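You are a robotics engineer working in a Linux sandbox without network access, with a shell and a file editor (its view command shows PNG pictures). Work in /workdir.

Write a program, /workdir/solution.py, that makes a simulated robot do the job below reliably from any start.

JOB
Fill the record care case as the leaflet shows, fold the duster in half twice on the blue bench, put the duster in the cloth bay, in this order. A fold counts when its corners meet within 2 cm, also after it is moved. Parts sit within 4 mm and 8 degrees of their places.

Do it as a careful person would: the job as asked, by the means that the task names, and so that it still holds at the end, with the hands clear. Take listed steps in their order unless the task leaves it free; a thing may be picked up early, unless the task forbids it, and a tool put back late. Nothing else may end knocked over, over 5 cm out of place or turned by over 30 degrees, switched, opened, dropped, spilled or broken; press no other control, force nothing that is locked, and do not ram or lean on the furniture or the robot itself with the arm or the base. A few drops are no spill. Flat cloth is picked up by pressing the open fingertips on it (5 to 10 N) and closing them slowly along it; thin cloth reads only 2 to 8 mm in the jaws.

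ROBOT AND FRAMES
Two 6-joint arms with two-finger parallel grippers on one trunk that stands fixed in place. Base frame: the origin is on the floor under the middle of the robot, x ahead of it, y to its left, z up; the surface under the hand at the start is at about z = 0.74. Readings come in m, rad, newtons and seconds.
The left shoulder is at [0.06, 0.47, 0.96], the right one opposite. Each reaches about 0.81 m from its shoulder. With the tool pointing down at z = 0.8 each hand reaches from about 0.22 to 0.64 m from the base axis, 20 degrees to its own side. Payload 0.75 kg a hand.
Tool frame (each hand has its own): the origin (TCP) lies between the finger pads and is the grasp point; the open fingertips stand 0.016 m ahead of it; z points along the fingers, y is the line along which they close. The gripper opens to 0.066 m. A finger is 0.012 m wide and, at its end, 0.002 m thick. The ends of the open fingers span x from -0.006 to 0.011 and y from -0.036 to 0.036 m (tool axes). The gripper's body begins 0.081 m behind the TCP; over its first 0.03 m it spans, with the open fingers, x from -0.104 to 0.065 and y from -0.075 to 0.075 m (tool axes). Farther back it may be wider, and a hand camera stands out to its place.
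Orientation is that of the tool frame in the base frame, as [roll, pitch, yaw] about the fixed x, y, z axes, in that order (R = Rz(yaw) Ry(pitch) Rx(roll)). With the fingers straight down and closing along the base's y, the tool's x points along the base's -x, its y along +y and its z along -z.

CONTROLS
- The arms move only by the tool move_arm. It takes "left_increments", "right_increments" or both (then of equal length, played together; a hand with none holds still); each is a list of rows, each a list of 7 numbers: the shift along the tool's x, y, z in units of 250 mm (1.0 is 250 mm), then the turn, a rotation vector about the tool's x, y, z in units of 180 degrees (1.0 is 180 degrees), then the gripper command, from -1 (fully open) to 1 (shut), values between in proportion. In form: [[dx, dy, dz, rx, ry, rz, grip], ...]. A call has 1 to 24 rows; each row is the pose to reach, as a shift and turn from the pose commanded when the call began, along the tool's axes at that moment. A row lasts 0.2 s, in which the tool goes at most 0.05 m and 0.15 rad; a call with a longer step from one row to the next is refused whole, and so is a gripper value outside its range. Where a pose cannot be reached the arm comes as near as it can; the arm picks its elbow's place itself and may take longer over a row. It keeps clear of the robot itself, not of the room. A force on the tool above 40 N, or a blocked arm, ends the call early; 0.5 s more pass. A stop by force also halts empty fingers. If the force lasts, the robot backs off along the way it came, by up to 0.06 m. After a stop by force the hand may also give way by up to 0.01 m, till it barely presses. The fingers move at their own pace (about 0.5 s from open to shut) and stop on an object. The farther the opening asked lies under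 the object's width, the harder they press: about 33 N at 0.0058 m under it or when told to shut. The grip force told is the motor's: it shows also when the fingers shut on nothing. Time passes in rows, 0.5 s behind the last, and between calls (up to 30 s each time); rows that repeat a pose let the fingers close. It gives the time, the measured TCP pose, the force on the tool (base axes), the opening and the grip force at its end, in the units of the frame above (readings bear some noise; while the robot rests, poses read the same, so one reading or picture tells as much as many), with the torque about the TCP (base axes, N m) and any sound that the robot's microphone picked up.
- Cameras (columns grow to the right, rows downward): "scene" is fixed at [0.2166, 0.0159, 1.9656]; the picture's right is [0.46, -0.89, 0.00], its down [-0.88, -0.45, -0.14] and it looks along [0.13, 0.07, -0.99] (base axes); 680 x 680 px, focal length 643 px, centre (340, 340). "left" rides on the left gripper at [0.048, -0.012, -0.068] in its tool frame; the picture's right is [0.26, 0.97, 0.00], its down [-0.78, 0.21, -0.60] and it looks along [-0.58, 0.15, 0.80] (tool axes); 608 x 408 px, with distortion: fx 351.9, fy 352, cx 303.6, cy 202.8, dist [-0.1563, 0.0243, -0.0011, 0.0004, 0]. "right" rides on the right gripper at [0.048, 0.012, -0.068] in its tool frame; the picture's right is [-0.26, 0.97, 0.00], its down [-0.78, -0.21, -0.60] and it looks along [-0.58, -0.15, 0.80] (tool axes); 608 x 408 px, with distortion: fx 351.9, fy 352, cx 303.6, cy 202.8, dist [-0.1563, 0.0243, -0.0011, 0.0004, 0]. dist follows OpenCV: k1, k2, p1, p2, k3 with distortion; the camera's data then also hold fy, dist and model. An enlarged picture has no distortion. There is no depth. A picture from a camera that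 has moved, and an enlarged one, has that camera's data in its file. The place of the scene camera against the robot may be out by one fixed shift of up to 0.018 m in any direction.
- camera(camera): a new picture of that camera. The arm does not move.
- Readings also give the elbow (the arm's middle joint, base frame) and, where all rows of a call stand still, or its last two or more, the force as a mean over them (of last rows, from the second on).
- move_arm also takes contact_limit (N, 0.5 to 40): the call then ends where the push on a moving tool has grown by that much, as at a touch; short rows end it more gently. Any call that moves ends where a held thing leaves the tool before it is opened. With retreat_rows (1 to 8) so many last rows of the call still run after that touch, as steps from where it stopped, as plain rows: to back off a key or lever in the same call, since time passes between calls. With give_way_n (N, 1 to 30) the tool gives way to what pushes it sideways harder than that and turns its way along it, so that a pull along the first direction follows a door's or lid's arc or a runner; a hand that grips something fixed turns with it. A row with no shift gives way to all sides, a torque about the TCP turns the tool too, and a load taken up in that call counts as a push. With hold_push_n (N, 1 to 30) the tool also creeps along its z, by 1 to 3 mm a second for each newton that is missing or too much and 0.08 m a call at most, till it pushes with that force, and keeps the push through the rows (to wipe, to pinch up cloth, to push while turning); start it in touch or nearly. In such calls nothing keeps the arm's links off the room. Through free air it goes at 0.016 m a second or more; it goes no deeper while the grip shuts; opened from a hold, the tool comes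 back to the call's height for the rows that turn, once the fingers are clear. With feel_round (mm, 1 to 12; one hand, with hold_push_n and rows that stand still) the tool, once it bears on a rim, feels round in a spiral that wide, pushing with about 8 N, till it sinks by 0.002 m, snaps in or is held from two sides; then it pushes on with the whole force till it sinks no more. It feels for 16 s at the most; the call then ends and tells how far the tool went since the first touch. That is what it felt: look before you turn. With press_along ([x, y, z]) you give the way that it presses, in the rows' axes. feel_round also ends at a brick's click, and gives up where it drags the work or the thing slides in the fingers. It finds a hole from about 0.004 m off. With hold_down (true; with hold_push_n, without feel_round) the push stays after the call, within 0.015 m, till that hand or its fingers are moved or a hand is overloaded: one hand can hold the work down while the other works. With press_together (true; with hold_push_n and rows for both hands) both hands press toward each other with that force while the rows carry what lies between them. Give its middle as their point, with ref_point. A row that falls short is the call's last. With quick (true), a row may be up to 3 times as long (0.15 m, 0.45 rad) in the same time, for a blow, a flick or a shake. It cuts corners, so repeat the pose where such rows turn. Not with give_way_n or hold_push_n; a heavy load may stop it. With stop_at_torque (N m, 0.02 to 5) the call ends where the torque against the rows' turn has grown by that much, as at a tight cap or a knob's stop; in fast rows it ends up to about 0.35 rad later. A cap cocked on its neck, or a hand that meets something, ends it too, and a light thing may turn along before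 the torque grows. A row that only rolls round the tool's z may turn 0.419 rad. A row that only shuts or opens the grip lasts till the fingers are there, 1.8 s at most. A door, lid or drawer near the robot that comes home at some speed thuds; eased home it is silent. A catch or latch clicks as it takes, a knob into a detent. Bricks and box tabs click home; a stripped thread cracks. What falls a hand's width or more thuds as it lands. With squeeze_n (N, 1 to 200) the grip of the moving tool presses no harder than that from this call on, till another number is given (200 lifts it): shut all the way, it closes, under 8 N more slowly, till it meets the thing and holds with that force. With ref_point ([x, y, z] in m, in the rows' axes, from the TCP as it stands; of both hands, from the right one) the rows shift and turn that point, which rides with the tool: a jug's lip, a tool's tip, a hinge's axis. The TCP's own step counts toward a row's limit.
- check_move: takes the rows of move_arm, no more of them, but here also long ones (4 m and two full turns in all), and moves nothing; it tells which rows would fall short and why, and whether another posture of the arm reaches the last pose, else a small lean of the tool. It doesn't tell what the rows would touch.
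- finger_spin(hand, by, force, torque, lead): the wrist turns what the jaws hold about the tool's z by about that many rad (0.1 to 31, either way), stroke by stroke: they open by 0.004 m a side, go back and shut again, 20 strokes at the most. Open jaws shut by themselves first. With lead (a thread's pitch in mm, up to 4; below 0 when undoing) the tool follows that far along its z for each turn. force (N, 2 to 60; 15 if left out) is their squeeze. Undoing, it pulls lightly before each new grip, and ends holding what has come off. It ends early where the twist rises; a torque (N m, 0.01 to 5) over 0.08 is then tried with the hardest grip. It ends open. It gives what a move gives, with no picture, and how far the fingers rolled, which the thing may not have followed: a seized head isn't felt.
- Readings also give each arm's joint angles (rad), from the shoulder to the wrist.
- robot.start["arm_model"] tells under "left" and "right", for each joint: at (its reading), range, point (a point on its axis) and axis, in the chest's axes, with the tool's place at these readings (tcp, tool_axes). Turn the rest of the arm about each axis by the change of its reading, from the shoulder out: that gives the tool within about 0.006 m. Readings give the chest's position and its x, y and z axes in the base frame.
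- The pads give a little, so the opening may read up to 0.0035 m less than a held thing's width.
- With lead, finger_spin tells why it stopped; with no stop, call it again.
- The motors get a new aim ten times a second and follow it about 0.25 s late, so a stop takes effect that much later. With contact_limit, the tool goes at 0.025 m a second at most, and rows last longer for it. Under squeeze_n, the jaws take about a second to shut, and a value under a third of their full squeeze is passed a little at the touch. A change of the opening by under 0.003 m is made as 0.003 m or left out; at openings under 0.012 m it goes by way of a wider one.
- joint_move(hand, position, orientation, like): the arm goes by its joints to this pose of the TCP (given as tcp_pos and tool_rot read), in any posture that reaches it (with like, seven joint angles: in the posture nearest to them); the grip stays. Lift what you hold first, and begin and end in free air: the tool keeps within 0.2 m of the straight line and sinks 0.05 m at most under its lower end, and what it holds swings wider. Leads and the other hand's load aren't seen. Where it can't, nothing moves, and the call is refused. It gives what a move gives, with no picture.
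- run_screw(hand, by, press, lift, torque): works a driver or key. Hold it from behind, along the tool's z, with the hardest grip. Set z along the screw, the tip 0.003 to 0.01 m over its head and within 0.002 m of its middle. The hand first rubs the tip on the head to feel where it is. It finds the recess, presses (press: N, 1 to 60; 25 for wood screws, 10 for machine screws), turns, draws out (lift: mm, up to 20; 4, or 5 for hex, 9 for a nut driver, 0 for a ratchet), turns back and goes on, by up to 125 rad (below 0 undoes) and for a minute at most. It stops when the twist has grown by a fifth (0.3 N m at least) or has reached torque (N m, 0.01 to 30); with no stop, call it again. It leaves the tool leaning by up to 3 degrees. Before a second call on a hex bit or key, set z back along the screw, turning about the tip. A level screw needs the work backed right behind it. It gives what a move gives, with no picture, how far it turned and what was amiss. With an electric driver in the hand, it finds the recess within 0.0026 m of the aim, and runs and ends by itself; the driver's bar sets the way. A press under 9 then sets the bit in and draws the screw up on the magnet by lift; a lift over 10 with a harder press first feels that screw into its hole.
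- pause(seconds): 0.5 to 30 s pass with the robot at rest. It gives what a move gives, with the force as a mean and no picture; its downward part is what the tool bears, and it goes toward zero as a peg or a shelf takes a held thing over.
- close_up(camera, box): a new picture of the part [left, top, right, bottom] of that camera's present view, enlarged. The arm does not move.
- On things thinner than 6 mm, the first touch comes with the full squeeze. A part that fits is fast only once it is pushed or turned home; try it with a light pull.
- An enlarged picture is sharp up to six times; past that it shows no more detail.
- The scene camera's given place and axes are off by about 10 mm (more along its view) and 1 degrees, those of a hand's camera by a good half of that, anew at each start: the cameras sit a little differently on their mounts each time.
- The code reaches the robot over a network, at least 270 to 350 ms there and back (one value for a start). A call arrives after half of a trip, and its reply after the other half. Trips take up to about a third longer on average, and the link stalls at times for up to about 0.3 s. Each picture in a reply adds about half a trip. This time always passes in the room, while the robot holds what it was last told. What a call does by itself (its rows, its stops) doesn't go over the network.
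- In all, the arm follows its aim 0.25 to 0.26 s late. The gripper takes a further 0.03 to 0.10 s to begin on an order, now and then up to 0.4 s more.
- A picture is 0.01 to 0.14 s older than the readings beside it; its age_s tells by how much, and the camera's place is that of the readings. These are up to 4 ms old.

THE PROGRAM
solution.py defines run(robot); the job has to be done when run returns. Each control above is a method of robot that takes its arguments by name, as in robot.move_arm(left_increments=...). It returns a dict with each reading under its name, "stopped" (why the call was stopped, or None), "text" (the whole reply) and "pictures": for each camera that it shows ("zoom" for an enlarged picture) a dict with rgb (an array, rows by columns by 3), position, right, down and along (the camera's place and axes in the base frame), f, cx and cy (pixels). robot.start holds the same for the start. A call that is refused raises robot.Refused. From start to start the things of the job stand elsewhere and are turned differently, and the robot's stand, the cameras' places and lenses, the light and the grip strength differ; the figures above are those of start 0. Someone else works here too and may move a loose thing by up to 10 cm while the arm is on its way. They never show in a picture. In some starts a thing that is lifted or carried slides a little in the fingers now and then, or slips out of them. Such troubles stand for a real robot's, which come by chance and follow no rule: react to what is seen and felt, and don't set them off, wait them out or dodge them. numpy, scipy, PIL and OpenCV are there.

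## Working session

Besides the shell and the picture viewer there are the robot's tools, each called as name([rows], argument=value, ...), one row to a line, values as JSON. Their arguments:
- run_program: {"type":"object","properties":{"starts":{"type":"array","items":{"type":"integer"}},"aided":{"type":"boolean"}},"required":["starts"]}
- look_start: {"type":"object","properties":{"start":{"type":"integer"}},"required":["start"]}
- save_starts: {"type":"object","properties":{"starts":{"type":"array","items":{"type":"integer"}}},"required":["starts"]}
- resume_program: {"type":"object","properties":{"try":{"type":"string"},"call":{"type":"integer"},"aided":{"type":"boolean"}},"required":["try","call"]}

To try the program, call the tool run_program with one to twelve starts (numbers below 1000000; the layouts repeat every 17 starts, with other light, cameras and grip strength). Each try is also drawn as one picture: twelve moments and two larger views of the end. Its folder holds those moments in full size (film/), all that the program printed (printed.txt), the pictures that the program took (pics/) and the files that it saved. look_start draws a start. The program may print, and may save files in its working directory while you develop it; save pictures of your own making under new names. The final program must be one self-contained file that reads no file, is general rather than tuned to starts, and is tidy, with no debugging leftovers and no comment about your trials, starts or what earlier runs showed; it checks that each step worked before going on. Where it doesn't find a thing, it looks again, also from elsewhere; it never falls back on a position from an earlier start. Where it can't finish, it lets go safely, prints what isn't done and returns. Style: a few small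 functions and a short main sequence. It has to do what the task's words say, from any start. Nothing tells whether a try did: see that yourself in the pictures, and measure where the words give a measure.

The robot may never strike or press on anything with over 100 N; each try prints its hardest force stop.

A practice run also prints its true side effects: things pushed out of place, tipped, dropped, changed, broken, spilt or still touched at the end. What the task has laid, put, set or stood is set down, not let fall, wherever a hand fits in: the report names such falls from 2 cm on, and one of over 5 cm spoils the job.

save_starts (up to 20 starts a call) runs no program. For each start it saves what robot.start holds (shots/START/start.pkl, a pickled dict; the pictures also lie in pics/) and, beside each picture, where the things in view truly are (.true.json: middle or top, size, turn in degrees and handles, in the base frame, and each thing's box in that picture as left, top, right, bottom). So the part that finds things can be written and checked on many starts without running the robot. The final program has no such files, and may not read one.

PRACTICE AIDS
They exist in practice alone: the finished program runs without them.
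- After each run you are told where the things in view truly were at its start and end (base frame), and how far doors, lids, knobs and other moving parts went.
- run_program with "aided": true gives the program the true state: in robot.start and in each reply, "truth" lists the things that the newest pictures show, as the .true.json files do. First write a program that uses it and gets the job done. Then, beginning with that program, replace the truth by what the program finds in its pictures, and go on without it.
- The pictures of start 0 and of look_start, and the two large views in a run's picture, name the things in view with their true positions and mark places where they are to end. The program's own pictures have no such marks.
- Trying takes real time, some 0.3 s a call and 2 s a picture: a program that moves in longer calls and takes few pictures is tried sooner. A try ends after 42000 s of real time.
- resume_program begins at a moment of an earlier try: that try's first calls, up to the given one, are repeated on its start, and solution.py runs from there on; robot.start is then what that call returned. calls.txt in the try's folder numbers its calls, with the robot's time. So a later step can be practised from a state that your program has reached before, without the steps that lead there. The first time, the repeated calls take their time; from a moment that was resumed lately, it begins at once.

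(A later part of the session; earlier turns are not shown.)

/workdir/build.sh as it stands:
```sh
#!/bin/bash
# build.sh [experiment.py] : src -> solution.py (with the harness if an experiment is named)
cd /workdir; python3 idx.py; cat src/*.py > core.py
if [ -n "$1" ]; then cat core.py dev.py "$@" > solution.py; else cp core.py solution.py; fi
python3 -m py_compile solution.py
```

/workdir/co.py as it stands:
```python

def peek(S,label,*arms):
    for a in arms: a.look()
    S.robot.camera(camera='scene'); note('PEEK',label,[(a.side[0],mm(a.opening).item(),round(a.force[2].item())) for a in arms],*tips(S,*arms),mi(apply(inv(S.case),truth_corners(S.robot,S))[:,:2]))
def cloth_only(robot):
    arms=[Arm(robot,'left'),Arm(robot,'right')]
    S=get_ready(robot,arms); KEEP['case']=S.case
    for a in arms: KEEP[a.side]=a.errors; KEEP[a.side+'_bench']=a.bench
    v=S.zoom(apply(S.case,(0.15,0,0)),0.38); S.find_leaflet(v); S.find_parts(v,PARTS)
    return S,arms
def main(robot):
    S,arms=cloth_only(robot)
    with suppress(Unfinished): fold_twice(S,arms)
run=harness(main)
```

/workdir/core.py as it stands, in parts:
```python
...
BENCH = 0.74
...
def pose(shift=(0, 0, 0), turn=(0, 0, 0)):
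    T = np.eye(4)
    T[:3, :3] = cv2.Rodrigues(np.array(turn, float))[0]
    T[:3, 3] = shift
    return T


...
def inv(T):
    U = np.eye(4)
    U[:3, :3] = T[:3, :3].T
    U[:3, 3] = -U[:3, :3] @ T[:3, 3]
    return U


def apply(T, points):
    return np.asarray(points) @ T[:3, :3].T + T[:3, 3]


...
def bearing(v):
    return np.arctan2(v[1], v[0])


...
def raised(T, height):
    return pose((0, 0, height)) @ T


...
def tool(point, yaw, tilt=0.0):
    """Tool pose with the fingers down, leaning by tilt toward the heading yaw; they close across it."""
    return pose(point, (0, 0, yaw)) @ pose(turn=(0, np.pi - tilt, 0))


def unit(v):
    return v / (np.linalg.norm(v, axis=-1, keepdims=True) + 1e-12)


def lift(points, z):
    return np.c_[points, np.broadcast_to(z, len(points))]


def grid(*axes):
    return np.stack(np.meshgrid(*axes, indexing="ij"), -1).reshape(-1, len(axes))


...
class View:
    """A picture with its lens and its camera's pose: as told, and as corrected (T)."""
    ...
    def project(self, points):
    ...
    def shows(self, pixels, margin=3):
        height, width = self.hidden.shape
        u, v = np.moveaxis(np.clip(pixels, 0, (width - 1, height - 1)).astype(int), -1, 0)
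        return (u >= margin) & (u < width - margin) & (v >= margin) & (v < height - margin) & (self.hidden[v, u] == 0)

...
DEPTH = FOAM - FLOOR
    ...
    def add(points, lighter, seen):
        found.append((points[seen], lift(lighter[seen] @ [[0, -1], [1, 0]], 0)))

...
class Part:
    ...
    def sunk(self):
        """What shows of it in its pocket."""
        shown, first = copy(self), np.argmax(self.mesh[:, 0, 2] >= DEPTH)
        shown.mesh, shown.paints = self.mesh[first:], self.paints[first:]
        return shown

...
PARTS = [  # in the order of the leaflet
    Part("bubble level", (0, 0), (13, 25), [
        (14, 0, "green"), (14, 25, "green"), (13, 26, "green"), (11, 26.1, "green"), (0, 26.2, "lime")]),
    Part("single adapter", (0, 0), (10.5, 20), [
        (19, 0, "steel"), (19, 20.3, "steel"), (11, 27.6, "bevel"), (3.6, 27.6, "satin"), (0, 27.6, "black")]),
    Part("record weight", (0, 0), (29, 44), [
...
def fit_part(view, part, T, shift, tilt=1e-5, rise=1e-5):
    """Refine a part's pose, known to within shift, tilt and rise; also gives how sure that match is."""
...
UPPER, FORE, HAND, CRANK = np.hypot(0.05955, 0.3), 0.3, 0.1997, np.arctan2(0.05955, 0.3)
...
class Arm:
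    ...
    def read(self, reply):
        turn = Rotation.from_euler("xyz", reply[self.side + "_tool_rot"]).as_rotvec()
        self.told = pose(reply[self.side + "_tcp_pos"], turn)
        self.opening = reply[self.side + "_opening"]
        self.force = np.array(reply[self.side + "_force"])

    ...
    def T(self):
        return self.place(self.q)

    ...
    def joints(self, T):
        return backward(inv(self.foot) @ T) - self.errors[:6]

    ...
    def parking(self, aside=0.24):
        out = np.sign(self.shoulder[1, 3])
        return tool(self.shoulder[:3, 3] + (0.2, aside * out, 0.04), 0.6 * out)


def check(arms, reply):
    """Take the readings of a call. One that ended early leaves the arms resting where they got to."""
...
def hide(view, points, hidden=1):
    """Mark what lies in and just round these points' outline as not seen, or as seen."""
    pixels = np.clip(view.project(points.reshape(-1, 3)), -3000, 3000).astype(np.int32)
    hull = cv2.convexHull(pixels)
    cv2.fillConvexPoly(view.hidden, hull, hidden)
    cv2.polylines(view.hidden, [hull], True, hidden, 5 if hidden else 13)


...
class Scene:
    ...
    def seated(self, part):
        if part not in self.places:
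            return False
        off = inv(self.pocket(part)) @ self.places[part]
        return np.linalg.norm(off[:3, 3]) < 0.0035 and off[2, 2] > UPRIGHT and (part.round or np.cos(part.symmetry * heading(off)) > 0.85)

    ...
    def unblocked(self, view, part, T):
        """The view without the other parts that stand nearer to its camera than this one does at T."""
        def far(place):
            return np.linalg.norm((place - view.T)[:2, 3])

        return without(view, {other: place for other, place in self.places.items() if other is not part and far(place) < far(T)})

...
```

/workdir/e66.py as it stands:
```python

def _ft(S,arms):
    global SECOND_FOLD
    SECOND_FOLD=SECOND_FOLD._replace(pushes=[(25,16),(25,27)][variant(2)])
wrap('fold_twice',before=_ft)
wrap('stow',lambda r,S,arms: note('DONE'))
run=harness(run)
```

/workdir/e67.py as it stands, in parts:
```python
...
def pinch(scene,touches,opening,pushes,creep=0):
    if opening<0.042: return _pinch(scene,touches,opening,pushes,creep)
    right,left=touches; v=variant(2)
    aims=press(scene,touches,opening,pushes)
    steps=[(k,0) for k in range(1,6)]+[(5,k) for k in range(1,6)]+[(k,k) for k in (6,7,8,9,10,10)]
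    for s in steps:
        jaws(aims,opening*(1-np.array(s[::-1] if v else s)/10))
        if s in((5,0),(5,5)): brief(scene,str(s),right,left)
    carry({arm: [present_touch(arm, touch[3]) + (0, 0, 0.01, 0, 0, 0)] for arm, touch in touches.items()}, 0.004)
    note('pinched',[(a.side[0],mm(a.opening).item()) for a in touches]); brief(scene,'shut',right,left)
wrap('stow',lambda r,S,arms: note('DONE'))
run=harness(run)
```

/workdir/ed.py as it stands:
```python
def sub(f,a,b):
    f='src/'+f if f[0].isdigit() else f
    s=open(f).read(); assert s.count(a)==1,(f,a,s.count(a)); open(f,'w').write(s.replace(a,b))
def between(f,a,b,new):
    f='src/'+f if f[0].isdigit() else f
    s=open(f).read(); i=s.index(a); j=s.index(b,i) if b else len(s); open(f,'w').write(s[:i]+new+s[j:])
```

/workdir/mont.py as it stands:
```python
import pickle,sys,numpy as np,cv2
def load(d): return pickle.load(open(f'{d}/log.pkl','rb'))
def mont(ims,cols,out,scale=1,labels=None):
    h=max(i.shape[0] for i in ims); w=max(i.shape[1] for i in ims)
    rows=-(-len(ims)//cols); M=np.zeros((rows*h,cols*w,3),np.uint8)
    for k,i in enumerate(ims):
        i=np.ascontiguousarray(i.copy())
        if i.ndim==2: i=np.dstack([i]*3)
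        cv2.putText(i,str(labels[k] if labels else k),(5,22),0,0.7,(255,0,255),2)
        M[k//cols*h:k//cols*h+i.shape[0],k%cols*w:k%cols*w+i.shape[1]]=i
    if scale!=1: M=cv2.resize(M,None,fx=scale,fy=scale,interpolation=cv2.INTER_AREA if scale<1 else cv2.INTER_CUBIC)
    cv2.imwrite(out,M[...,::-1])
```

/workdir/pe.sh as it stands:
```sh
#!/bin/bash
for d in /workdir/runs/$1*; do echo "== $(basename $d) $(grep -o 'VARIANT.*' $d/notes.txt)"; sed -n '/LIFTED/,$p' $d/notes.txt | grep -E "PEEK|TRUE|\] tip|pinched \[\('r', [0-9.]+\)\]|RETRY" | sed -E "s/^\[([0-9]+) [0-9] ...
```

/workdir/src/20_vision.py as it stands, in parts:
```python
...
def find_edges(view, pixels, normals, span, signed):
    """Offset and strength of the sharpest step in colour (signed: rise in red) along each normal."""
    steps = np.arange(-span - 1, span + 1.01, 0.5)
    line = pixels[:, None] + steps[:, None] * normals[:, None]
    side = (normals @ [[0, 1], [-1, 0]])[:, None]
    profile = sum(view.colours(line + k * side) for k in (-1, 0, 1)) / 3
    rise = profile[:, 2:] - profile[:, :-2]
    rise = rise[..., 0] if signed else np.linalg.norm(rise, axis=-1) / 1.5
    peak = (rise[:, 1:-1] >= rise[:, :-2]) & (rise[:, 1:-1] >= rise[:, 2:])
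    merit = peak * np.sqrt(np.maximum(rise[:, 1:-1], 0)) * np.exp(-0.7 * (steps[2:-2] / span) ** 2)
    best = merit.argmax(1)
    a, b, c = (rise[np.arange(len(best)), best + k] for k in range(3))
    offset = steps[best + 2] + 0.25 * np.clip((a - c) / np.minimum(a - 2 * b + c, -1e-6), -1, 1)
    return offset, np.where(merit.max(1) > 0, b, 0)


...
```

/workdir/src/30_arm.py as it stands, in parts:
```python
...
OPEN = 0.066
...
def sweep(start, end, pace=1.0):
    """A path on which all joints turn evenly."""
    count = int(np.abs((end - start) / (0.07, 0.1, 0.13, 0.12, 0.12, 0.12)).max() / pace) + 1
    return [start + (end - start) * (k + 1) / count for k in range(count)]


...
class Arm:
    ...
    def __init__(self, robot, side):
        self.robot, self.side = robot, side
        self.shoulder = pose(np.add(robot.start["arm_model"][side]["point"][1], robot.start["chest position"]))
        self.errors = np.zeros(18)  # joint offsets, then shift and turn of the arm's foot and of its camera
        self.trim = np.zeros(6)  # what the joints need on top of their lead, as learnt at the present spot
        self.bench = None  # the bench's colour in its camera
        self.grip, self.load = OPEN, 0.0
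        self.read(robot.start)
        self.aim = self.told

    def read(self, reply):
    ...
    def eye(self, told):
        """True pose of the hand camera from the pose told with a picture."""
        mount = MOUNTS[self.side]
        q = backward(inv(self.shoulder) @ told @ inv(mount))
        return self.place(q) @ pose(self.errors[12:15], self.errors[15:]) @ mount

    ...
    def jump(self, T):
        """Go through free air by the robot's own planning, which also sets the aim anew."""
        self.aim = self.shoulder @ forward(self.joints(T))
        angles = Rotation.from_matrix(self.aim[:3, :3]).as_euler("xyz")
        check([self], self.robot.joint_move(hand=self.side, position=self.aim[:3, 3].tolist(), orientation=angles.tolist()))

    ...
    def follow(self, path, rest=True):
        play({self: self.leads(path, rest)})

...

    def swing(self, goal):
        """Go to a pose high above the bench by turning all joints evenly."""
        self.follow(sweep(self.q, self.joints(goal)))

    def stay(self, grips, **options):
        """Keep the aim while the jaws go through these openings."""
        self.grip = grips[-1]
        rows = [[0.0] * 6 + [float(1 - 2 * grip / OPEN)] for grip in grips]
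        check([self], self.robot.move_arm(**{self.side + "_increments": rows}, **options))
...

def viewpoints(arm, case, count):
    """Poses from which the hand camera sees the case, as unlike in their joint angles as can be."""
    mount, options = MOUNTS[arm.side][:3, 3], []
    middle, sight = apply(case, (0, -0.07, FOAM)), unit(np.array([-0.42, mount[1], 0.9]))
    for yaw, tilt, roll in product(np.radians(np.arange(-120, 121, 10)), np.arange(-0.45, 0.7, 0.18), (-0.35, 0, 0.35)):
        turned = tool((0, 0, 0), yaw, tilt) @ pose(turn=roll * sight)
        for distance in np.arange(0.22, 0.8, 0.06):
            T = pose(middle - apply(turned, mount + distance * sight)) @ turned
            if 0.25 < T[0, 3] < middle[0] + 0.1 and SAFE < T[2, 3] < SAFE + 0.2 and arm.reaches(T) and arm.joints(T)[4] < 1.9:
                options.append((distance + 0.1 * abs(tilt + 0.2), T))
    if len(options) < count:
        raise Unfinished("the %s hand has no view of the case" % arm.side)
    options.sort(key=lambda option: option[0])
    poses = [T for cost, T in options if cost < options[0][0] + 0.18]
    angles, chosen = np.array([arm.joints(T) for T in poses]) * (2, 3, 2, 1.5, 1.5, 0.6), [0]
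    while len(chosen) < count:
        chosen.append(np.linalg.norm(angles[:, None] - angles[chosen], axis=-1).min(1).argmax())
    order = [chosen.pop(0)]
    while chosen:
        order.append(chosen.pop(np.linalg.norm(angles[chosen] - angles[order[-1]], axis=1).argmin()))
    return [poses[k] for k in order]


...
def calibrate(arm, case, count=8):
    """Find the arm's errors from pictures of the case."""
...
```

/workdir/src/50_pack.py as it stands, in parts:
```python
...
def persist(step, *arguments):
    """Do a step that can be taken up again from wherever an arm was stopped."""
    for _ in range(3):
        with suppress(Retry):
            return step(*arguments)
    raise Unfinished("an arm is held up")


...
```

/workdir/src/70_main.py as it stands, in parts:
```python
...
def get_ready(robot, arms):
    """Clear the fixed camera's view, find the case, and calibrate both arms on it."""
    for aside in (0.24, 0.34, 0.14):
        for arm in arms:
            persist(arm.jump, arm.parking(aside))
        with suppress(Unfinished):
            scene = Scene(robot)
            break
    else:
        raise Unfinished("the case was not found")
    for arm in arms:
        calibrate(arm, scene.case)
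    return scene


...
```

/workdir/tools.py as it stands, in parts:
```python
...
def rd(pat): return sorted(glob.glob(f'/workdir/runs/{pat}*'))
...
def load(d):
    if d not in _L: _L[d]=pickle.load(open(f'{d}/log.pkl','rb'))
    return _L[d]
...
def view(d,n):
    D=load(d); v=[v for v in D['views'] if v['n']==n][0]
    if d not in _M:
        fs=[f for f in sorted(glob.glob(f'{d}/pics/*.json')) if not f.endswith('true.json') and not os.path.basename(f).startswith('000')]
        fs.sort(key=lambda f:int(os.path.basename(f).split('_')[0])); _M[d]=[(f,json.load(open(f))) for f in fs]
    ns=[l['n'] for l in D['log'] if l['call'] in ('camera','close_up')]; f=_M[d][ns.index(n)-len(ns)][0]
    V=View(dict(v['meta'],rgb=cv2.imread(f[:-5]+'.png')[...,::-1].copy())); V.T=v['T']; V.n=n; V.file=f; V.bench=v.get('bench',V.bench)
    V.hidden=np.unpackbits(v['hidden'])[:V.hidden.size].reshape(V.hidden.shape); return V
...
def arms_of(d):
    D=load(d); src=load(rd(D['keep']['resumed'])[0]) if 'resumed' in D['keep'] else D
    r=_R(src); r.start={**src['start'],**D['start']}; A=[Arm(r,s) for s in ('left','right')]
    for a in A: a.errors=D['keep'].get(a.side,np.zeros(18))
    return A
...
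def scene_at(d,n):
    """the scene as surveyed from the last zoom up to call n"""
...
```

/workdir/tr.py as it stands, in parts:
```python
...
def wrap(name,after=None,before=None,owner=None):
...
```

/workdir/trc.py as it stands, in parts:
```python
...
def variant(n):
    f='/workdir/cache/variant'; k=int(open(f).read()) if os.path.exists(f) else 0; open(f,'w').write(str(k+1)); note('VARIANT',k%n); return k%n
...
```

View /workdir/v/a.png

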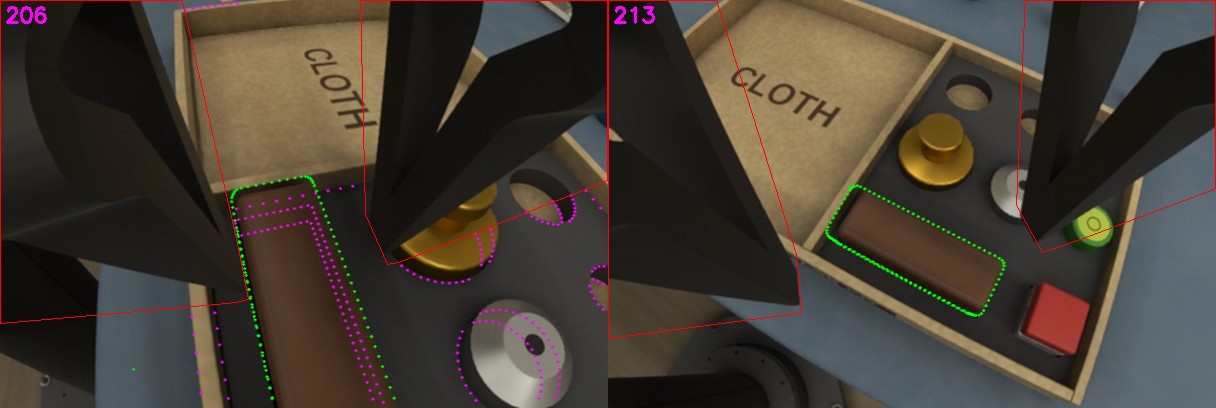

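```bash
cd /workdir && python3 - <<'E'
import re,glob,numpy as np,collections
R=collections.defaultdict(list)
for f in sorted(glob.glob('runs/*/notes.txt')):
    for m in re.finditer(r"\[(\d+) \d+\] SEATED (\w+) (\w+) m ([\d.-]+) (\[.*?\]) perch ([\d.-]+) (\[.*?\]) ([\d.]+)",open(f).read()):
        R[m[2]].append((float(m[4]),float(m[6])-float(m[4])))
        if m[3]=='False' or float(m[4])<0.8: print(f.split('/')[1],m[0])
for k,v in R.items():
    v=np.array(v); print(k,len(v),np.quantile(v[:,0],[0,.05,.5]).round(2),np.quantile(v[:,1],[.5,.95,1]).round(2))
E
grep -H VARIANT runs/150*/notes.txt | sed -E 's/.*start([0-9]+).*VARIANT/\1/' | tr '\n' ';'; ./pe.sh 150 | grep -v tip | sed -E 's/released .* d /released /'
```

```text
127_start67 [133 347] SEATED ssp True m 0.79 [ 0.5 -1.4  0. ] perch 0.91 [ 1.2 -0.8  4.8] 6.3
127_start76 [238 608] SEATED sb True m 0.29 [0. 0. 0.] perch 0.24 [0. 0. 4.] 0.0
127_start77 [137 358] SEATED ssp False m 1.19 [ 1.1 -0.3  0.1] perch 1.40 [1.1 2.2 1. ] 5.3
127_start77 [192 495] SEATED rb False m 0.96 [-0.   0.8  0.1] perch 1.55 [-3.   1.5  2.2] 2.1
136_start87 [246 620] SEATED rb False m 1.41 [-0.3  0.8  0.2] perch 1.68 [-0.  -1.9  7.6] 5.2
136_start92 [234 601] SEATED wb True m -0.02 [-0.  -0.7  0.1] perch 0.02 [-2.1  1.9  9.7] 1.7
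142_start102 [228 572] SEATED rb False m 1.17 [0.3 0.4 0. ] perch 1.41 [0.4 2.4 3.5] 6.7
142_start102 [287 727] SEATED rb False m 0.97 [0.4 1.  0.3] perch 1.38 [1.3 0.4 6.2] 10.3
142_start102 [331 838] SEATED rb False m 1.09 [0.5 0.9 0.2] perch 1.48 [1.6 0.8 5.2] 9.2
142_start102 [407 1031] SEATED rb False m 0.94 [-0.6  0.7  0.3] perch 1.52 [1.3 0.1 4.6] 6.5
149_start144 [222 568] SEATED sb True m 0.26 [0. 0. 0.] perch 0.25 [ 0.3 -0.5  3.5] 3.3
150_start156 [206 520] SEATED rb False m 1.22 [0.8 0.5 0.5] perch 1.46 [-0.6 -0.8  6.1] 1.4
bl 79 [1.14 1.17 1.65] [0.   0.01 0.05]
sa 78 [1.53 1.64 1.71] [0.   0.01 0.01]
rw 79 [1.34 1.38 1.45] [-0.02  0.06  0.12]
ssp 79 [0.79 0.89 1.65] [-0.07  0.08  0.25]
rb 83 [0.85 1.09 1.62] [-0.1   0.32  0.59]
sfb 74 [1.18 1.23 1.34] [0.   0.03 0.06]
sb 74 [0.26 1.15 1.32] [-0.02  0.09  0.25]
wb 72 [-0.02  1.2   1.5 ] [0.   0.05 0.57]
149 0;150 0;151 1;152 1;153 0;154 0;155 1;== 150_start148 
== 150_start149 VARIANT 0
352 released [299 299 2 1 299 299] top 0.751
374 PEEK 5 0 [r 21.6 32 l 44.7 26] far [184,360] [0,-1] near [-112,360] [-2,-1]
382 PEEK 5 5 [r 21.8 32 l 21.8 23] far [173,370] [0,-1] near [-98,372] [-3,-2]
393 PEEK shut [r 2.1 -2 l 3.1 -1] far [168,372] [0,-1] near [-94,368] [-2,-1]
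409 released [5 5 2 2 5 6] top 0.754
444 pinched [r 2.6]
455 released [5 4 3 2 3 1] top 0.758
463 END [[82,147,7],[78,148,9],[79,149,8],[80,149,7]] d [5 4 3 2 3 1] top 0.758
== 150_start150 VARIANT 0
351 released [298 299 2 2 298 299] top 0.748
374 PEEK 5 0 [r 21.0 26 l 44.9 23] far [188,356] [-1,0] near [-108,357] [-2,2]
383 PEEK 5 5 [r 21.0 26 l 21.8 22] far [178,364] [-1,0] near [-95,369] [-2,2]
395 PEEK shut [r 1.7 0 l 2.9 -1] far [172,361] [1,1] near [-86,365] [-1,2]
410 released [10 12 11 3 2 1] top 0.762
445 pinched [r 1.7]
456 released [12 12 11 5 6 2] top 0.769
464 END [[45,169,7],[55,163,9],[57,168,8],[56,169,7]] d [12 12 11 5 6 2] top 0.769
== 150_start151 VARIANT 1
321 released [298 299 2 1 297 298] top 0.751
342 PEEK 5 0 [r 45.4 25 l 22.4 18] far [175,378] [-1,-1] near [-95,383] [-1,-1]
351 PEEK 5 5 [r 21.0 28 l 22.9 24] far [177,365] [-1,0] near [-97,371] [-2,0]
363 PEEK shut [r 1.6 0 l 3.0 0] far [173,364] [-1,0] near [-89,376] [-2,0]
379 released [3 4 2 2 2 2] top 0.761
416 pinched [r 1.8]
427 released [20 20 2 3 19 19] top 0.771
435 END [[47,179,20],[27,176,20],[27,179,21],[46,178,21]] d [20 20 2 3 19 19] top 0.771
== 150_start152 VARIANT 1
327 released [299 300 2 2 298 299] top 0.751
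347 PEEK 5 0 [r 44.5 25 l 20.9 20] far [167,382] [0,-2] near [-104,381] [-1,0]
355 PEEK 5 5 [r 20.1 27 l 20.9 20] far [168,369] [0,-1] near [-105,372] [-1,0]
367 PEEK shut [r 1.9 -1 l 3.4 0] far [160,353] [2,0] near [-99,368] [-3,1]
382 released [ 9 12 3 3 8 11] top 0.758
419 pinched [r 1.9]
430 released [4 5 4 2 5 4] top 0.759
438 END [[67,162,7],[70,162,9],[71,164,8],[67,166,8]] d [4 5 4 2 5 4] top 0.759
== 150_start153 VARIANT 0
327 released [299 296 4 4 301 298] top 0.749
350 PEEK 5 0 [r 20.8 26 l 45.0 18] far [179,363] [2,-2] near [-118,355] [2,3]
359 PEEK 5 5 [r 20.8 26 l 22.6 18] far [168,372] [3,-3] near [-106,366] [1,2]
371 PEEK shut [r 1.6 1 l 1.8 -1] far [164,358] [5,-6] near [-101,376] [0,2]
387 released [ 38 116 146 150 169 63] top 0.774
== 150_start154 VARIANT 0
310 released [298 297 4 1 300 299] top 0.751
333 PEEK 5 0 [r 22.7 26 l 45.0 22] far [184,354] [2,-3] near [-112,358] [1,3]
342 PEEK 5 5 [r 23.0 29 l 21.0 19] far [172,365] [3,-2] near [-98,371] [1,2]
354 PEEK shut [r 1.8 -1 l 2.2 0] far [167,360] [3,-2] near [-93,362] [-1,2]
369 released [6 7 6 2 8 9] top 0.762
405 pinched [r 2.0]
416 released [10 12 14 2 5 5] top 0.779
424 END [[93,130,7],[84,134,10],[82,133,9],[81,137,7]] d [10 12 14 2 5 5] top 0.779
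== 150_start155 VARIANT 1
345 released [298 300 1 2 297 299] top 0.748
366 PEEK 5 0 [r 44.4 25 l 22.4 18] far [172,381] [-1,0] near [-99,380] [-2,1]
375 PEEK 5 5 [r 22.6 28 l 22.8 22] far [174,371] [-1,0] near [-101,368] [-2,1]
387 PEEK shut [r 1.6 -4 l 3.2 -2] far [165,368] [1,0] near [-98,369] [-2,1]
402 released [4 5 3 4 4 2] top 0.758
438 pinched [r 1.8]
449 released [4 4 4 6 7 3] top 0.761
457 END [[67,148,7],[65,146,10],[68,151,9],[70,150,7]] d [4 4 4 6 7 3] top 0.761
== 150_start156 
== 150_start157 
```

```bash
cd /workdir
cat > t52.py <<'E'
from tools import *
P=pickle.load(open('cache/cams.pkl','rb'))
L,R=arms_of(rd('150_start148')[0])
pts=lift(grid(np.arange(0.28,0.72,0.02),np.arange(-0.55,0.45,0.02)),BENCH)
def hid(a,T,eye):
    q=a.joints(T); el=(a.shoulder@pose(turn=(0,0,q[0]))@pose(turn=(0,q[1]+CRANK,0))@pose((0,0,UPPER)))[:3,3]; wr=apply(T,(0,0,-HAND))
    c=np.vstack([np.linspace(a.shoulder[:3,3],el,8),np.linspace(el,wr,10),apply(T,(-0.02,0,-0.1))]); r=np.r_[np.full(8,0.04),np.linspace(0.06,0.04,10),0.1]
    ray=unit(pts-eye); d=np.linalg.norm(np.cross(ray[:,None],c-eye),axis=-1)-r
    return (d.min(1)<0).mean()
C=[(0.2,0.24),(0.12,0.25),(0.04,0.26),(0.3,0.3),(0.35,0.1)]
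for s,p in sorted(P.items(),key=lambda kv:kv[1][1]):
    h=[[round(100*hid(a,tool(a.shoulder[:3,3]+(x,y*o,0.04),0.6*o),p[:3])) for x,y in C] for a,o in ((R,-1),(L,1))]
    if max(h[0][0],h[1][0],h[0][2],h[1][2])>0: print(s,p[:3].round(2),h)
E
python3 t52.py; grep -A3 -E "SEATED \w+ False" runs/127_start77/notes.txt runs/136_start87/notes.txt runs/142_start102/notes.txt | grep -E "INSPECT" | cut -c1-190
```

```text
82 [ 0.32 -0.98  1.67] [[5, 0, 0, 9, 36], [0, 0, 0, 0, 0]]
63 [ 0.17 -0.88  1.66] [[8, 1, 0, 15, 41], [0, 0, 0, 0, 0]]
83 [-0.21 -0.86  2.02] [[17, 13, 8, 16, 27], [0, 0, 0, 0, 0]]
147 [ 0.29 -0.85  1.89] [[1, 0, 0, 1, 20], [0, 0, 0, 0, 0]]
23 [ 0.26 -0.83  1.74] [[2, 0, 0, 3, 27], [0, 0, 0, 0, 0]]
148 [-0.03 -0.81  1.64] [[33, 21, 10, 33, 44], [0, 0, 0, 0, 0]]
157 [-0.09 -0.75  1.7 ] [[28, 21, 15, 24, 35], [0, 0, 0, 0, 0]]
27 [-0.31 -0.4   1.4 ] [[8, 11, 12, 4, 8], [0, 0, 0, 0, 0]]
1704 [0.1  0.75 1.52] [[0, 0, 0, 0, 0], [12, 1, 0, 21, 49]]
runs/142_start102/notes.txt-[238 604] INSPECT rb [ 327.1 -219.9  770. ] (12.0, 105.0) m 1.43 was [ 325.6 -217.9  777.3] (22.0, 110.0) true [ 328.7 -219.7  768. ]
runs/142_start102/notes.txt-[297 758] INSPECT rb [ 329.4 -221.9  767.5] (2.0, 25.0) m 1.23 was [ 326.8 -221.1  777.3] (12.0, -111.0) true [ 330.1 -221.4  768. ]
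runs/142_start102/notes.txt-[341 869] INSPECT rb [ 328.3 -222.2  770.7] (13.0, 85.0) m 1.35 was [ 327.  -220.6  777.3] (23.0, 102.0) true [ 330.2 -223.4  768. ]
runs/142_start102/notes.txt-[417 1063] INSPECT rb [ 323.7 -216.3  787.7] (15.0, 129.0) m 1.28 was [ 327.3 -218.   777.3] (21.0, 104.0) true [ 331.6 -220.   768. ]
```

```bash
cd /workdir && python3 - <<'E'
from tools import *
D=load(rd('150_start148')[0]); print(D['start']['arm_model']['right']['range'],D['start']['arm_model']['left']['range'])
fs=glob.glob('runs/*/pics/000_scene.json')+glob.glob('shots/*/pics/000_scene.json')
J=[(json.load(open(f)),f) for f in fs]
def cover(j):
    V=View(dict(j,rgb=np.ones((680,680,3),np.uint8))); p=grid(np.linspace(-0.3,0.3,7),(-0.9,-0.8,0.8,0.9),(0.6,0.9))
    s=V.shows(V.project(p)); return s[p[:,1]<0].mean(),s[p[:,1]>0].mean()
C=[(cover(j),f) for j,f in J]
sel=[f for c,f in sorted(C,key=lambda c:-c[0][0])[:3]]+[f for c,f in sorted(C,key=lambda c:-c[0][1])[:3]]; print(sel)
mont([cv2.resize(cv2.imread(f[:-5]+'.png')[...,::-1],(480,480)) for f in sel],3,'v/a.png',scale=1)
E
```

```text
[[-3.05433, 3.05433], [-1.81514, 1.22173], [0.0, 0.0], [0.03491, 3.10669], [-3.05433, 3.05433], [-1.8326, 2.19911], [-3.05433, 3.05433]] [[-3.05433, 3.05433], [-1.81514, 1.22173], [0.0, 0.0], [0.03491, 3.10669], [-3.05433, 3.05433], [-1.8326, 2.19911], [-3.05433, 3.05433]]
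['runs/147_start1707/pics/000_scene.json', 'runs/148_start1707/pics/000_scene.json', 'runs/145_start1707/pics/000_scene.json', 'shots/45/pics/000_scene.json', 'runs/150_start148/pics/000_scene.json', 'runs/149_start147/pics/000_scene.json']
```

View /workdir/v/a.png

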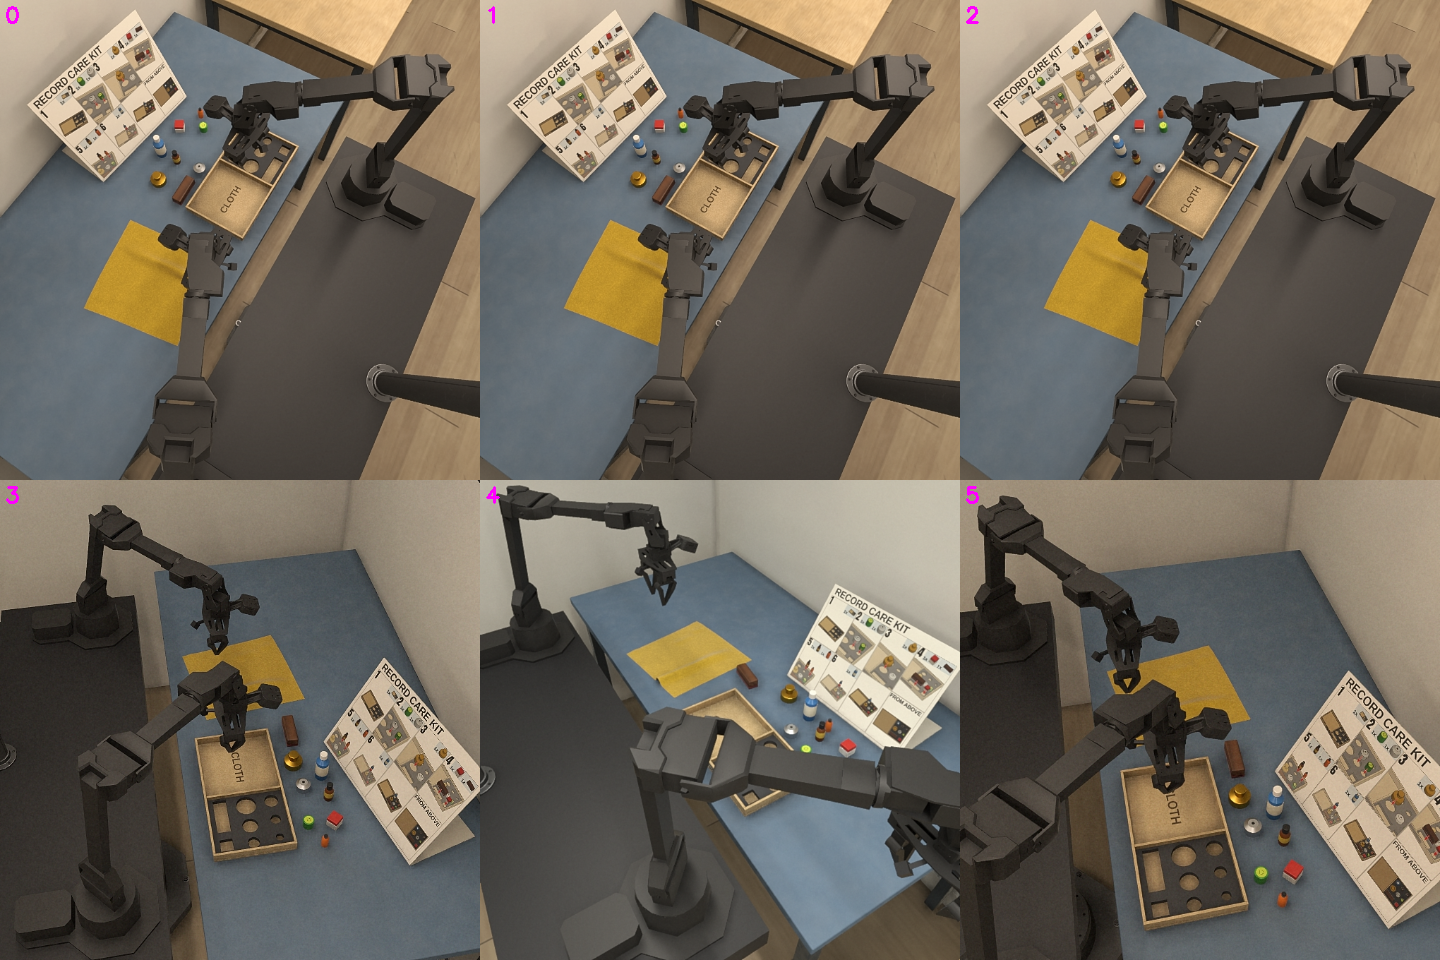

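```bash
cd /workdir && sed -i 's/^C=.*/C=[(0.2,0.25),(0.1,0.25),(0.3,0.25),(0,0.25),(-0.1,0.25),(-0.2,0.25),(-0.3,0.25)]/; s/if max(h.*>0:/if max(h[0][0],h[1][0])>0:/' t52.py && python3 t52.py; grep -n "def tool" -A6 src/10_geometry.py; grep -n "parking" src/*.py dev.py trc.py co.py
```

```text
82 [ 0.32 -0.98  1.67] [[4, 0, 15, 0, 0, 0, 0], [0, 0, 0, 0, 0, 0, 0]]
63 [ 0.17 -0.88  1.66] [[7, 1, 20, 0, 0, 0, 0], [0, 0, 0, 0, 0, 0, 0]]
83 [-0.21 -0.86  2.02] [[17, 12, 20, 6, 5, 2, 0], [0, 0, 0, 0, 0, 0, 0]]
23 [ 0.26 -0.83  1.74] [[1, 0, 6, 0, 0, 0, 0], [0, 0, 0, 0, 0, 0, 0]]
148 [-0.03 -0.81  1.64] [[32, 17, 38, 6, 6, 1, 0], [0, 0, 0, 0, 0, 0, 0]]
157 [-0.09 -0.75  1.7 ] [[27, 19, 30, 12, 9, 3, 0], [0, 0, 0, 0, 0, 0, 0]]
27 [-0.31 -0.4   1.4 ] [[8, 12, 5, 14, 12, 7, 3], [0, 0, 0, 0, 0, 0, 0]]
1704 [0.1  0.75 1.52] [[0, 0, 0, 0, 0, 0, 0], [12, 0, 30, 0, 0, 0, 0]]
80:def tool(point, yaw, tilt=0.0):
81-    """Tool pose with the fingers down, leaning by tilt toward the heading yaw; they close across it."""
82-    return pose(point, (0, 0, yaw)) @ pose(turn=(0, np.pi - tilt, 0))
83-
84-
85-def unit(v):
86-    return v / (np.linalg.norm(v, axis=-1, keepdims=True) + 1e-12)
src/30_arm.py:171:    def parking(self, aside=0.24):
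src/30_arm.py:262:    arm.swing(arm.parking())
src/30_arm.py:263:    arm.jump(arm.parking())
src/50_pack.py:34:    persist(travel, scene, arm, arm.parking())
src/50_pack.py:35:    arm.jump(arm.parking())
src/70_main.py:9:            persist(arm.jump, arm.parking(aside))
dev.py:41:    for a in arms.values(): a.jump(a.parking())
trc.py:26:        L.jump(L.parking()); R.jump(R.parking()); S.find_leaflet(S.zoom(apply(S.case,(0.15,0,0)),0.38))
```

```bash
cd /workdir && python3 - <<'E'
from ed import *
between('src/30_arm.py','\n    def parking(self','\n\ndef check(','')
E
grep -n "def stay" -A12 src/30_arm.py; cat ed.py
cat > t53.py <<'E'
from tools import *
P={p.name:p for p in PARTS}
def chroma(V,k):
    W=copy(V); g=V.smooth.mean(-1,keepdims=True); W.smooth=V.smooth; return W
import core
_fe=core.find_edges
K=[1.0,1.0]
def fe(view, pixels, normals, span, signed):
    if signed or K==[1,1]: return _fe(view,pixels,normals,span,signed)
    W=copy(view)
    if not hasattr(view,'alt'): view.alt={}
    if tuple(K) not in view.alt:
        w=unit(view.bench*np.exp([0.16,0,-0.15])).astype(np.float32); g=(view.smooth@w)[...,None]*w
        view.alt[tuple(K)]=(K[0]*g+K[1]*(view.smooth-g)).astype(np.float32)
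    W.smooth=view.alt[tuple(K)]; return _fe(W,pixels,normals,span,signed)
core.find_edges=fe
for d in rd('14[2-9]')+rd('150'):
    D=load(d)
    for n,name,home in D['keep'].get('seated',[]):
        if name!='record brush': continue
        try: V=view(d,n)
        except Exception: continue
        part=P[name]; out=''; show=False
        for k in ([1,1],[0.3,2.5]):
            K[:]=k
            s=fit_part(V,part.sunk(),home,0.002,0.02,rise=0.0005); p=max([fit_part(V,part.sunk(),raised(home,z),0.002,0.1,rise=0.002) for z in (0.004,0.008,DEPTH)],key=lambda f:f[1])
            out+=' | %.2f %+.2f z %.1f t %.1f'%(s[1],p[1]-s[1],1000*(p[0]-home)[2,3],np.degrees(np.arccos(p[0][2,2]))); show|=p[1]-s[1]>0.05
        if show: print(d[14:],n,out)
E
python3 t53.py
```

```text
165:    def stay(self, grips, **options):
166-        """Keep the aim while the jaws go through these openings."""
167-        self.grip = grips[-1]
168-        rows = [[0.0] * 6 + [float(1 - 2 * grip / OPEN)] for grip in grips]
169-        check([self], self.robot.move_arm(**{self.side + "_increments": rows}, **options))
170-
171-
172-def check(arms, reply):
173-    """Take the readings of a call. One that ended early leaves the arms resting where they got to."""
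174-    for arm in arms:
175-        arm.read(reply)
176-    if reply["stopped"] or "out of reach" in reply["text"]:
177-        for arm in arms:
def sub(f,a,b):
    f='src/'+f if f[0].isdigit() else f
    s=open(f).read(); assert s.count(a)==1,(f,a,s.count(a)); open(f,'w').write(s.replace(a,b))
def between(f,a,b,new):
    f='src/'+f if f[0].isdigit() else f
    s=open(f).read(); i=s.index(a); j=s.index(b,i) if b else len(s); open(f,'w').write(s[:i]+new+s[j:])
142_start102 228  | 1.15 +0.26 z 3.5 t 6.7 | 1.13 +0.07 z 4.3 t 2.4
142_start102 287  | 1.02 +0.35 z 6.2 t 10.3 | 0.99 +0.38 z 4.1 t 6.3
142_start102 331  | 1.15 +0.34 z 5.2 t 9.2 | 1.10 +0.31 z 5.0 t 9.2
142_start102 407  | 0.99 +0.53 z 4.6 t 6.5 | 1.03 +0.38 z 4.4 t 5.8
142_start102 469  | 1.06 +0.06 z 4.5 t 4.2 | 1.06 +0.03 z 7.4 t 2.5
143_start106 236  | 1.57 +0.09 z 6.6 t 3.2 | 1.75 -0.04 z 3.9 t 0.6
143_start108 174  | 1.15 +0.15 z 2.3 t 0.5 | 1.28 +0.08 z 1.6 t 0.7
143_start113 166  | 1.45 +0.12 z 4.0 t 1.8 | 1.74 -0.23 z 4.1 t 3.3
144_start125 212  | 1.13 +0.14 z 2.7 t 1.5 | 1.30 -0.11 z 2.8 t 2.9
149_start136 195  | 1.41 +0.10 z 2.2 t 1.3 | 1.62 -0.14 z 1.5 t 1.6
150_start156 206  | 1.22 +0.24 z 6.1 t 1.4 | 1.60 -0.18 z 5.0 t 0.8
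```

```bash
cd /workdir && sed -n '1,/^core.find_edges=fe/p' t53.py > t54.py && cat >> t54.py <<'E'
import collections
from multiprocessing import Pool
KS=([1,1],[0.6,2],[0.3,2.5])
def one(d):
    D=load(d); R=[]
    fits={(n,name):T for n,name,T in D['keep']['fits']}; done=set()
    for n,name,c,t,aT in D['keep'].get('truth',[]):
        if (n,name) not in fits or (n,name) in done: continue
        done.add((n,name))
        try: V=view(d,n)
        except Exception: continue
        part=P[name]; T=fits[n,name]; held=T[2,3]>BENCH+0.012; row=[]
        if held:
            pts=apply(inv(aT)@T,part.mesh).reshape(-1,3); hide(V,apply(aT,pts[np.abs(pts[:,1])<part.width/2+0.002]),0)
        for k in KS:
            K[:]=k; G=pose((0.001,-0.001,0))@T
            F,m=fit_part(V,part,G,0.002,0.06 if part.long else 0.015,rise=0.001) if held else fit_part(V,part,G,0.004,rise=0.001)
            row.append(np.r_[(apply(F,part.middle)-c)*1000,m])
        R.append((name,held,row))
    return R
R=collections.defaultdict(list)
with Pool(8) as p:
    for r in p.map(one,rd('149')+rd('144')):
        for name,held,row in r: R[name,held].append(row)
for k in sorted(R):
    a=np.array(R[k]); e=np.linalg.norm(a[...,:2],axis=-1)
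    print('%-20s %d %3d'%(k[0],k[1],len(a)),'xy rms',np.sqrt((e**2).mean(0)).round(2),'max',e.max(0).round(1),'m min',a[...,3].min(0).round(2))
E
nproc; OMP_NUM_THREADS=1 python3 t54.py
```

```text
2
bubble level         0  25 xy rms [1.17 1.25 1.26] max [2.3 2.5 2.5] m min [1.24 1.28 1.19]
bubble level         1  28 xy rms [0.92 0.87 0.89] max [1.6 1.5 1.5] m min [0.97 1.03 1.02]
record brush         0  45 xy rms [1.05 0.96 0.94] max [2.5 2.3 2.2] m min [1.14 1.12 1.13]
record brush         1  61 xy rms [0.57 0.56 0.57] max [1.3 1.1 1.1] m min [0.58 0.59 0.55]
record weight        0  58 xy rms [1.38 1.28 1.24] max [2.5 2.5 2.5] m min [1.12 1.18 1.19]
record weight        1  25 xy rms [1.02 1.03 1.07] max [1.7 1.8 1.9] m min [1.05 1.08 1.01]
single adapter       0  24 xy rms [0.68 0.67 0.65] max [1.3 1.3 1.3] m min [1.49 1.43 1.27]
single adapter       1  26 xy rms [0.66 0.67 0.68] max [1. 1. 1.] m min [0.94 0.98 0.87]
spare stylus pod     0  24 xy rms [0.92 0.94 0.99] max [1.8 1.8 1.8] m min [1.44 1.45 1.3 ]
spare stylus pod     1  38 xy rms [0.76 0.79 1.05] max [1.5 1.8 4.1] m min [0.96 0.95 0.91]
stylus brush         0  24 xy rms [1.2  1.22 1.21] max [2. 2. 2.] m min [1.42 1.47 1.46]
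stylus brush         1  25 xy rms [0.89 0.92 0.95] max [1.5 1.6 1.6] m min [1.2  1.19 1.18]
stylus fluid bottle  0  28 xy rms [1.22 1.1  1.08] max [2.1 2.  2.1] m min [1.36 1.37 1.36]
stylus fluid bottle  1  28 xy rms [0.77 0.77 0.78] max [1.3 1.3 1.4] m min [0.89 0.86 0.85]
wash bottle          0  33 xy rms [0.84 0.85 0.89] max [1.3 1.3 1.3] m min [1.24 1.24 1.19]
wash bottle          1  36 xy rms [1.59 1.62 1.58] max [2.8 2.8 2.8] m min [0.57 0.58 0.57]
```

```bash
cd /workdir && python3 - <<'E'
from ed import *
sub('src/30_arm.py','''        self.grip, self.load = OPEN, 0.0
        self.read(robot.start)
        self.aim = self.told
''','''        self.grip, self.load = OPEN, 0.0
        self.read(robot.start)
        self.aim = self.parking = self.told
''')
sub('src/30_arm.py','''    arm.swing(arm.parking())
    arm.jump(arm.parking())
''','')
sub('src/30_arm.py','''    def swing(self, goal):
        """Go to a pose high above the bench by turning all joints evenly."""
        self.follow(sweep(self.q, self.joints(goal)))
''','''    def swing(self, goal):
        """Go to a pose high above the bench by turning all joints evenly."""
        self.follow(sweep(self.q, self.joints(goal)))

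    def swing_aside(self):
        self.swing(self.parking)
        self.jump(self.parking)
''')
sub('src/30_arm.py','''def viewpoints(arm, case, count):''','''def parking_poses(arm, eye):
    """Poses at the robot's side, those first in which the arm hides least of the bench from this eye."""
    out, shoulder = np.sign(arm.shoulder[1, 3]), arm.shoulder[:3, 3]
    rays = unit(lift(grid(np.arange(0.28, 0.72, 0.02), np.arange(-0.55, 0.45, 0.02)), BENCH) - eye)

    def hiding(T):
        q = arm.joints(T)
        elbow = shoulder + apply(pose(turn=(0, 0, q[0])) @ pose(turn=(0, q[1] + CRANK, 0)), (0, 0, UPPER))
        joints = [shoulder, elbow, apply(T, (0, 0, -HAND)), T[:3, 3]]
        links = np.linspace(joints[:-1], joints[1:], 8).reshape(-1, 3)
        return np.mean(np.linalg.norm(np.cross(rays[:, None], links - eye), axis=-1).min(1) < 0.055) + 0.02 * abs(q[0])

    spots = [np.array([ahead, 0.24 * out, 0.04]) for ahead in np.linspace(0.2, -0.3, 6)]
    return sorted([tool(shoulder + spot, bearing(spot) - 0.28 * out) for spot in spots], key=hiding)


def viewpoints(arm, case, count):''')
sub('src/50_pack.py','''    persist(travel, scene, arm, arm.parking())
    arm.jump(arm.parking())''','''    persist(travel, scene, arm, arm.parking)
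    persist(arm.jump, arm.parking)''')
between('src/70_main.py','    for aside in','        with suppress(Unfinished)','''    eye = robot.start["pictures"]["scene"]["position"]
    for poses in zip(*[parking_poses(arm, eye) for arm in arms]):
        for arm, T in zip(arms, poses):
            arm.parking = T
            persist(arm.swing_aside)
''')
sub('src/70_main.py','''        calibrate(arm, scene.case)
''','''        calibrate(arm, scene.case)
        persist(arm.swing_aside)
''')
E
sed -i 's/\.parking()/.parking/g' dev.py trc.py; ./build.sh; sed -i 's/w=unit(view.bench\*np.exp(\[0.16,0,-0.15\]))/w=unit(np.ones(3))/' t53.py t54.py; sed -i 's/for k in (\[1,1\],\[0.3,2.5\])/for k in ([1,1],[0.6,2],[0.5,2.2])/' t53.py; python3 t53.py
sed -n '1,/^core.find_edges=fe/p' t53.py > t55.py; cat >> t55.py <<'E'
import collections
from multiprocessing import Pool
def one(d):
    D=load(d); R=[]
    if 'places' not in D['keep']: return R
    ks=sorted(D['keep']['places'])
    for n in (ks[0],ks[-1]):
        try: S,V=scene_at(d,n)
        except Exception: continue
        for part,T in S.places.items():
            sunk=S.seated(part); row=[]
            for k in ([1,1],[0.6,2]):
                K[:]=k; F,m=fit_part(S.unblocked(V,part,T),part.sunk() if sunk else part,T,0.001 if sunk else 0.006); row.append([m,1000*np.linalg.norm((F-T)[:2,3])])
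            R.append((part.name,sunk,row))
    return R
R=collections.defaultdict(list)
with Pool(2) as p:
    for r in p.map(one,rd('14[3469]')+rd('150')):
        for name,held,row in r: R[name,held].append(row)
for k in sorted(R):
    a=np.array(R[k]); print('%-20s %d %3d'%(k[0],k[1],len(a)),'m min',a[...,0].min(0).round(2),'10%',np.quantile(a[...,0],0.1,axis=0).round(2),'shift max',a[...,1].max(0).round(1))
E
OMP_NUM_THREADS=1 python3 t55.py
```

```text
142_start102 228  | 1.15 +0.26 z 3.5 t 6.7 | 1.11 +0.30 z 3.2 t 6.6 | 1.36 +0.05 z 3.1 t 6.6
142_start102 287  | 1.02 +0.35 z 6.2 t 10.3 | 0.99 +0.37 z 7.2 t 8.6 | 0.99 +0.37 z 7.2 t 8.5
142_start102 331  | 1.15 +0.34 z 5.2 t 9.2 | 1.12 +0.32 z 5.2 t 9.3 | 1.12 +0.32 z 5.2 t 9.3
142_start102 407  | 0.99 +0.53 z 4.6 t 6.5 | 1.02 +0.48 z 4.5 t 6.4 | 1.01 +0.44 z 4.5 t 6.4
142_start102 469  | 1.06 +0.06 z 4.5 t 4.2 | 1.09 +0.04 z 4.6 t 4.0 | 1.06 +0.04 z 5.0 t 3.5
143_start106 236  | 1.57 +0.09 z 6.6 t 3.2 | 1.73 -0.07 z 4.5 t 0.3 | 1.74 -0.06 z 4.3 t 0.4
143_start108 174  | 1.15 +0.15 z 2.3 t 0.5 | 1.23 +0.13 z 2.1 t 0.6 | 1.21 +0.14 z 2.0 t 0.7
143_start113 166  | 1.45 +0.12 z 4.0 t 1.8 | 1.69 -0.17 z 3.3 t 2.2 | 1.69 -0.17 z 3.1 t 2.3
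144_start125 212  | 1.13 +0.14 z 2.7 t 1.5 | 1.32 -0.03 z 3.1 t 2.5 | 1.31 -0.02 z 3.1 t 2.5
149_start136 195  | 1.41 +0.10 z 2.2 t 1.3 | 1.58 -0.07 z 1.7 t 1.3 | 1.59 -0.08 z 1.7 t 1.4
150_start156 206  | 1.22 +0.24 z 6.1 t 1.4 | 1.60 -0.15 z 5.7 t 1.5 | 1.62 -0.16 z 5.6 t 1.4
bubble level         0  52 m min [1.19 1.18] 10% [1.24 1.23] shift max [0.1 0.3]
bubble level         1  52 m min [0.74 1.08] 10% [1.3  1.27] shift max [1.2 1.3]
record brush         0  53 m min [0.94 1.  ] 10% [1.43 1.3 ] shift max [2.5 2.2]
record brush         1  51 m min [1.2  1.55] 10% [1.41 1.61] shift max [3.  1.5]
record weight        0  52 m min [1.22 1.14] 10% [1.28 1.26] shift max [0.2 0.4]
record weight        1  52 m min [1.04 1.  ] 10% [1.15 1.14] shift max [1.1 1.2]
single adapter       0  52 m min [1.56 1.53] 10% [1.62 1.59] shift max [0.  0.1]
single adapter       1  52 m min [1.59 1.57] 10% [1.68 1.67] shift max [1.6 1.6]
spare stylus pod     0  52 m min [1.52 1.48] 10% [1.61 1.55] shift max [0.2 0.3]
spare stylus pod     1  52 m min [1.02 1.06] 10% [1.48 1.41] shift max [1.6 1.8]
stylus brush         0  53 m min [1.35 1.32] 10% [1.39 1.39] shift max [0.  0.3]
stylus brush         1  51 m min [1.14 1.21] 10% [1.28 1.27] shift max [1.9 1.8]
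stylus fluid bottle  0  53 m min [1.48 1.46] 10% [1.51 1.48] shift max [0.1 0.2]
stylus fluid bottle  1  51 m min [1.26 1.27] 10% [1.33 1.31] shift max [1.6 1.6]
wash bottle          0  53 m min [1.33 1.34] 10% [1.48 1.46] shift max [0.  0.1]
wash bottle          1  51 m min [1.48 1.47] 10% [1.49 1.5 ] shift max [1.6 1.6]
```

```bash
cd /workdir && python3 - <<'E'
from ed import *
sub('src/20_vision.py','''    """Offset and strength of the sharpest step in colour (signed: rise in red) along each normal."""''','''    """Offset and strength of the sharpest step in colour (signed: rise in red) along each normal.

    A step in brightness alone counts for less, as shadows make those.
    """''')
sub('src/20_vision.py','np.linalg.norm(rise, axis=-1) / 1.5','np.linalg.norm(rise - 0.7 * rise.mean(-1, keepdims=True), axis=-1) / 0.75')
sub('e67.py','right,left=touches; v=variant(2)','right,left=touches; v=1')
sub('e67.py',"wrap('stow'","""def _ft(S,arms):
    global SECOND_FOLD
    SECOND_FOLD=SECOND_FOLD._replace(insets=[(0.0145,0.011),(0.0115,0.011)][variant(2)])
wrap('fold_twice',before=_ft)
wrap('stow'""")
E
echo 0 > cache/variant; ./build.sh tr.py trc.py e67.py
```

```text
(no output)
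```

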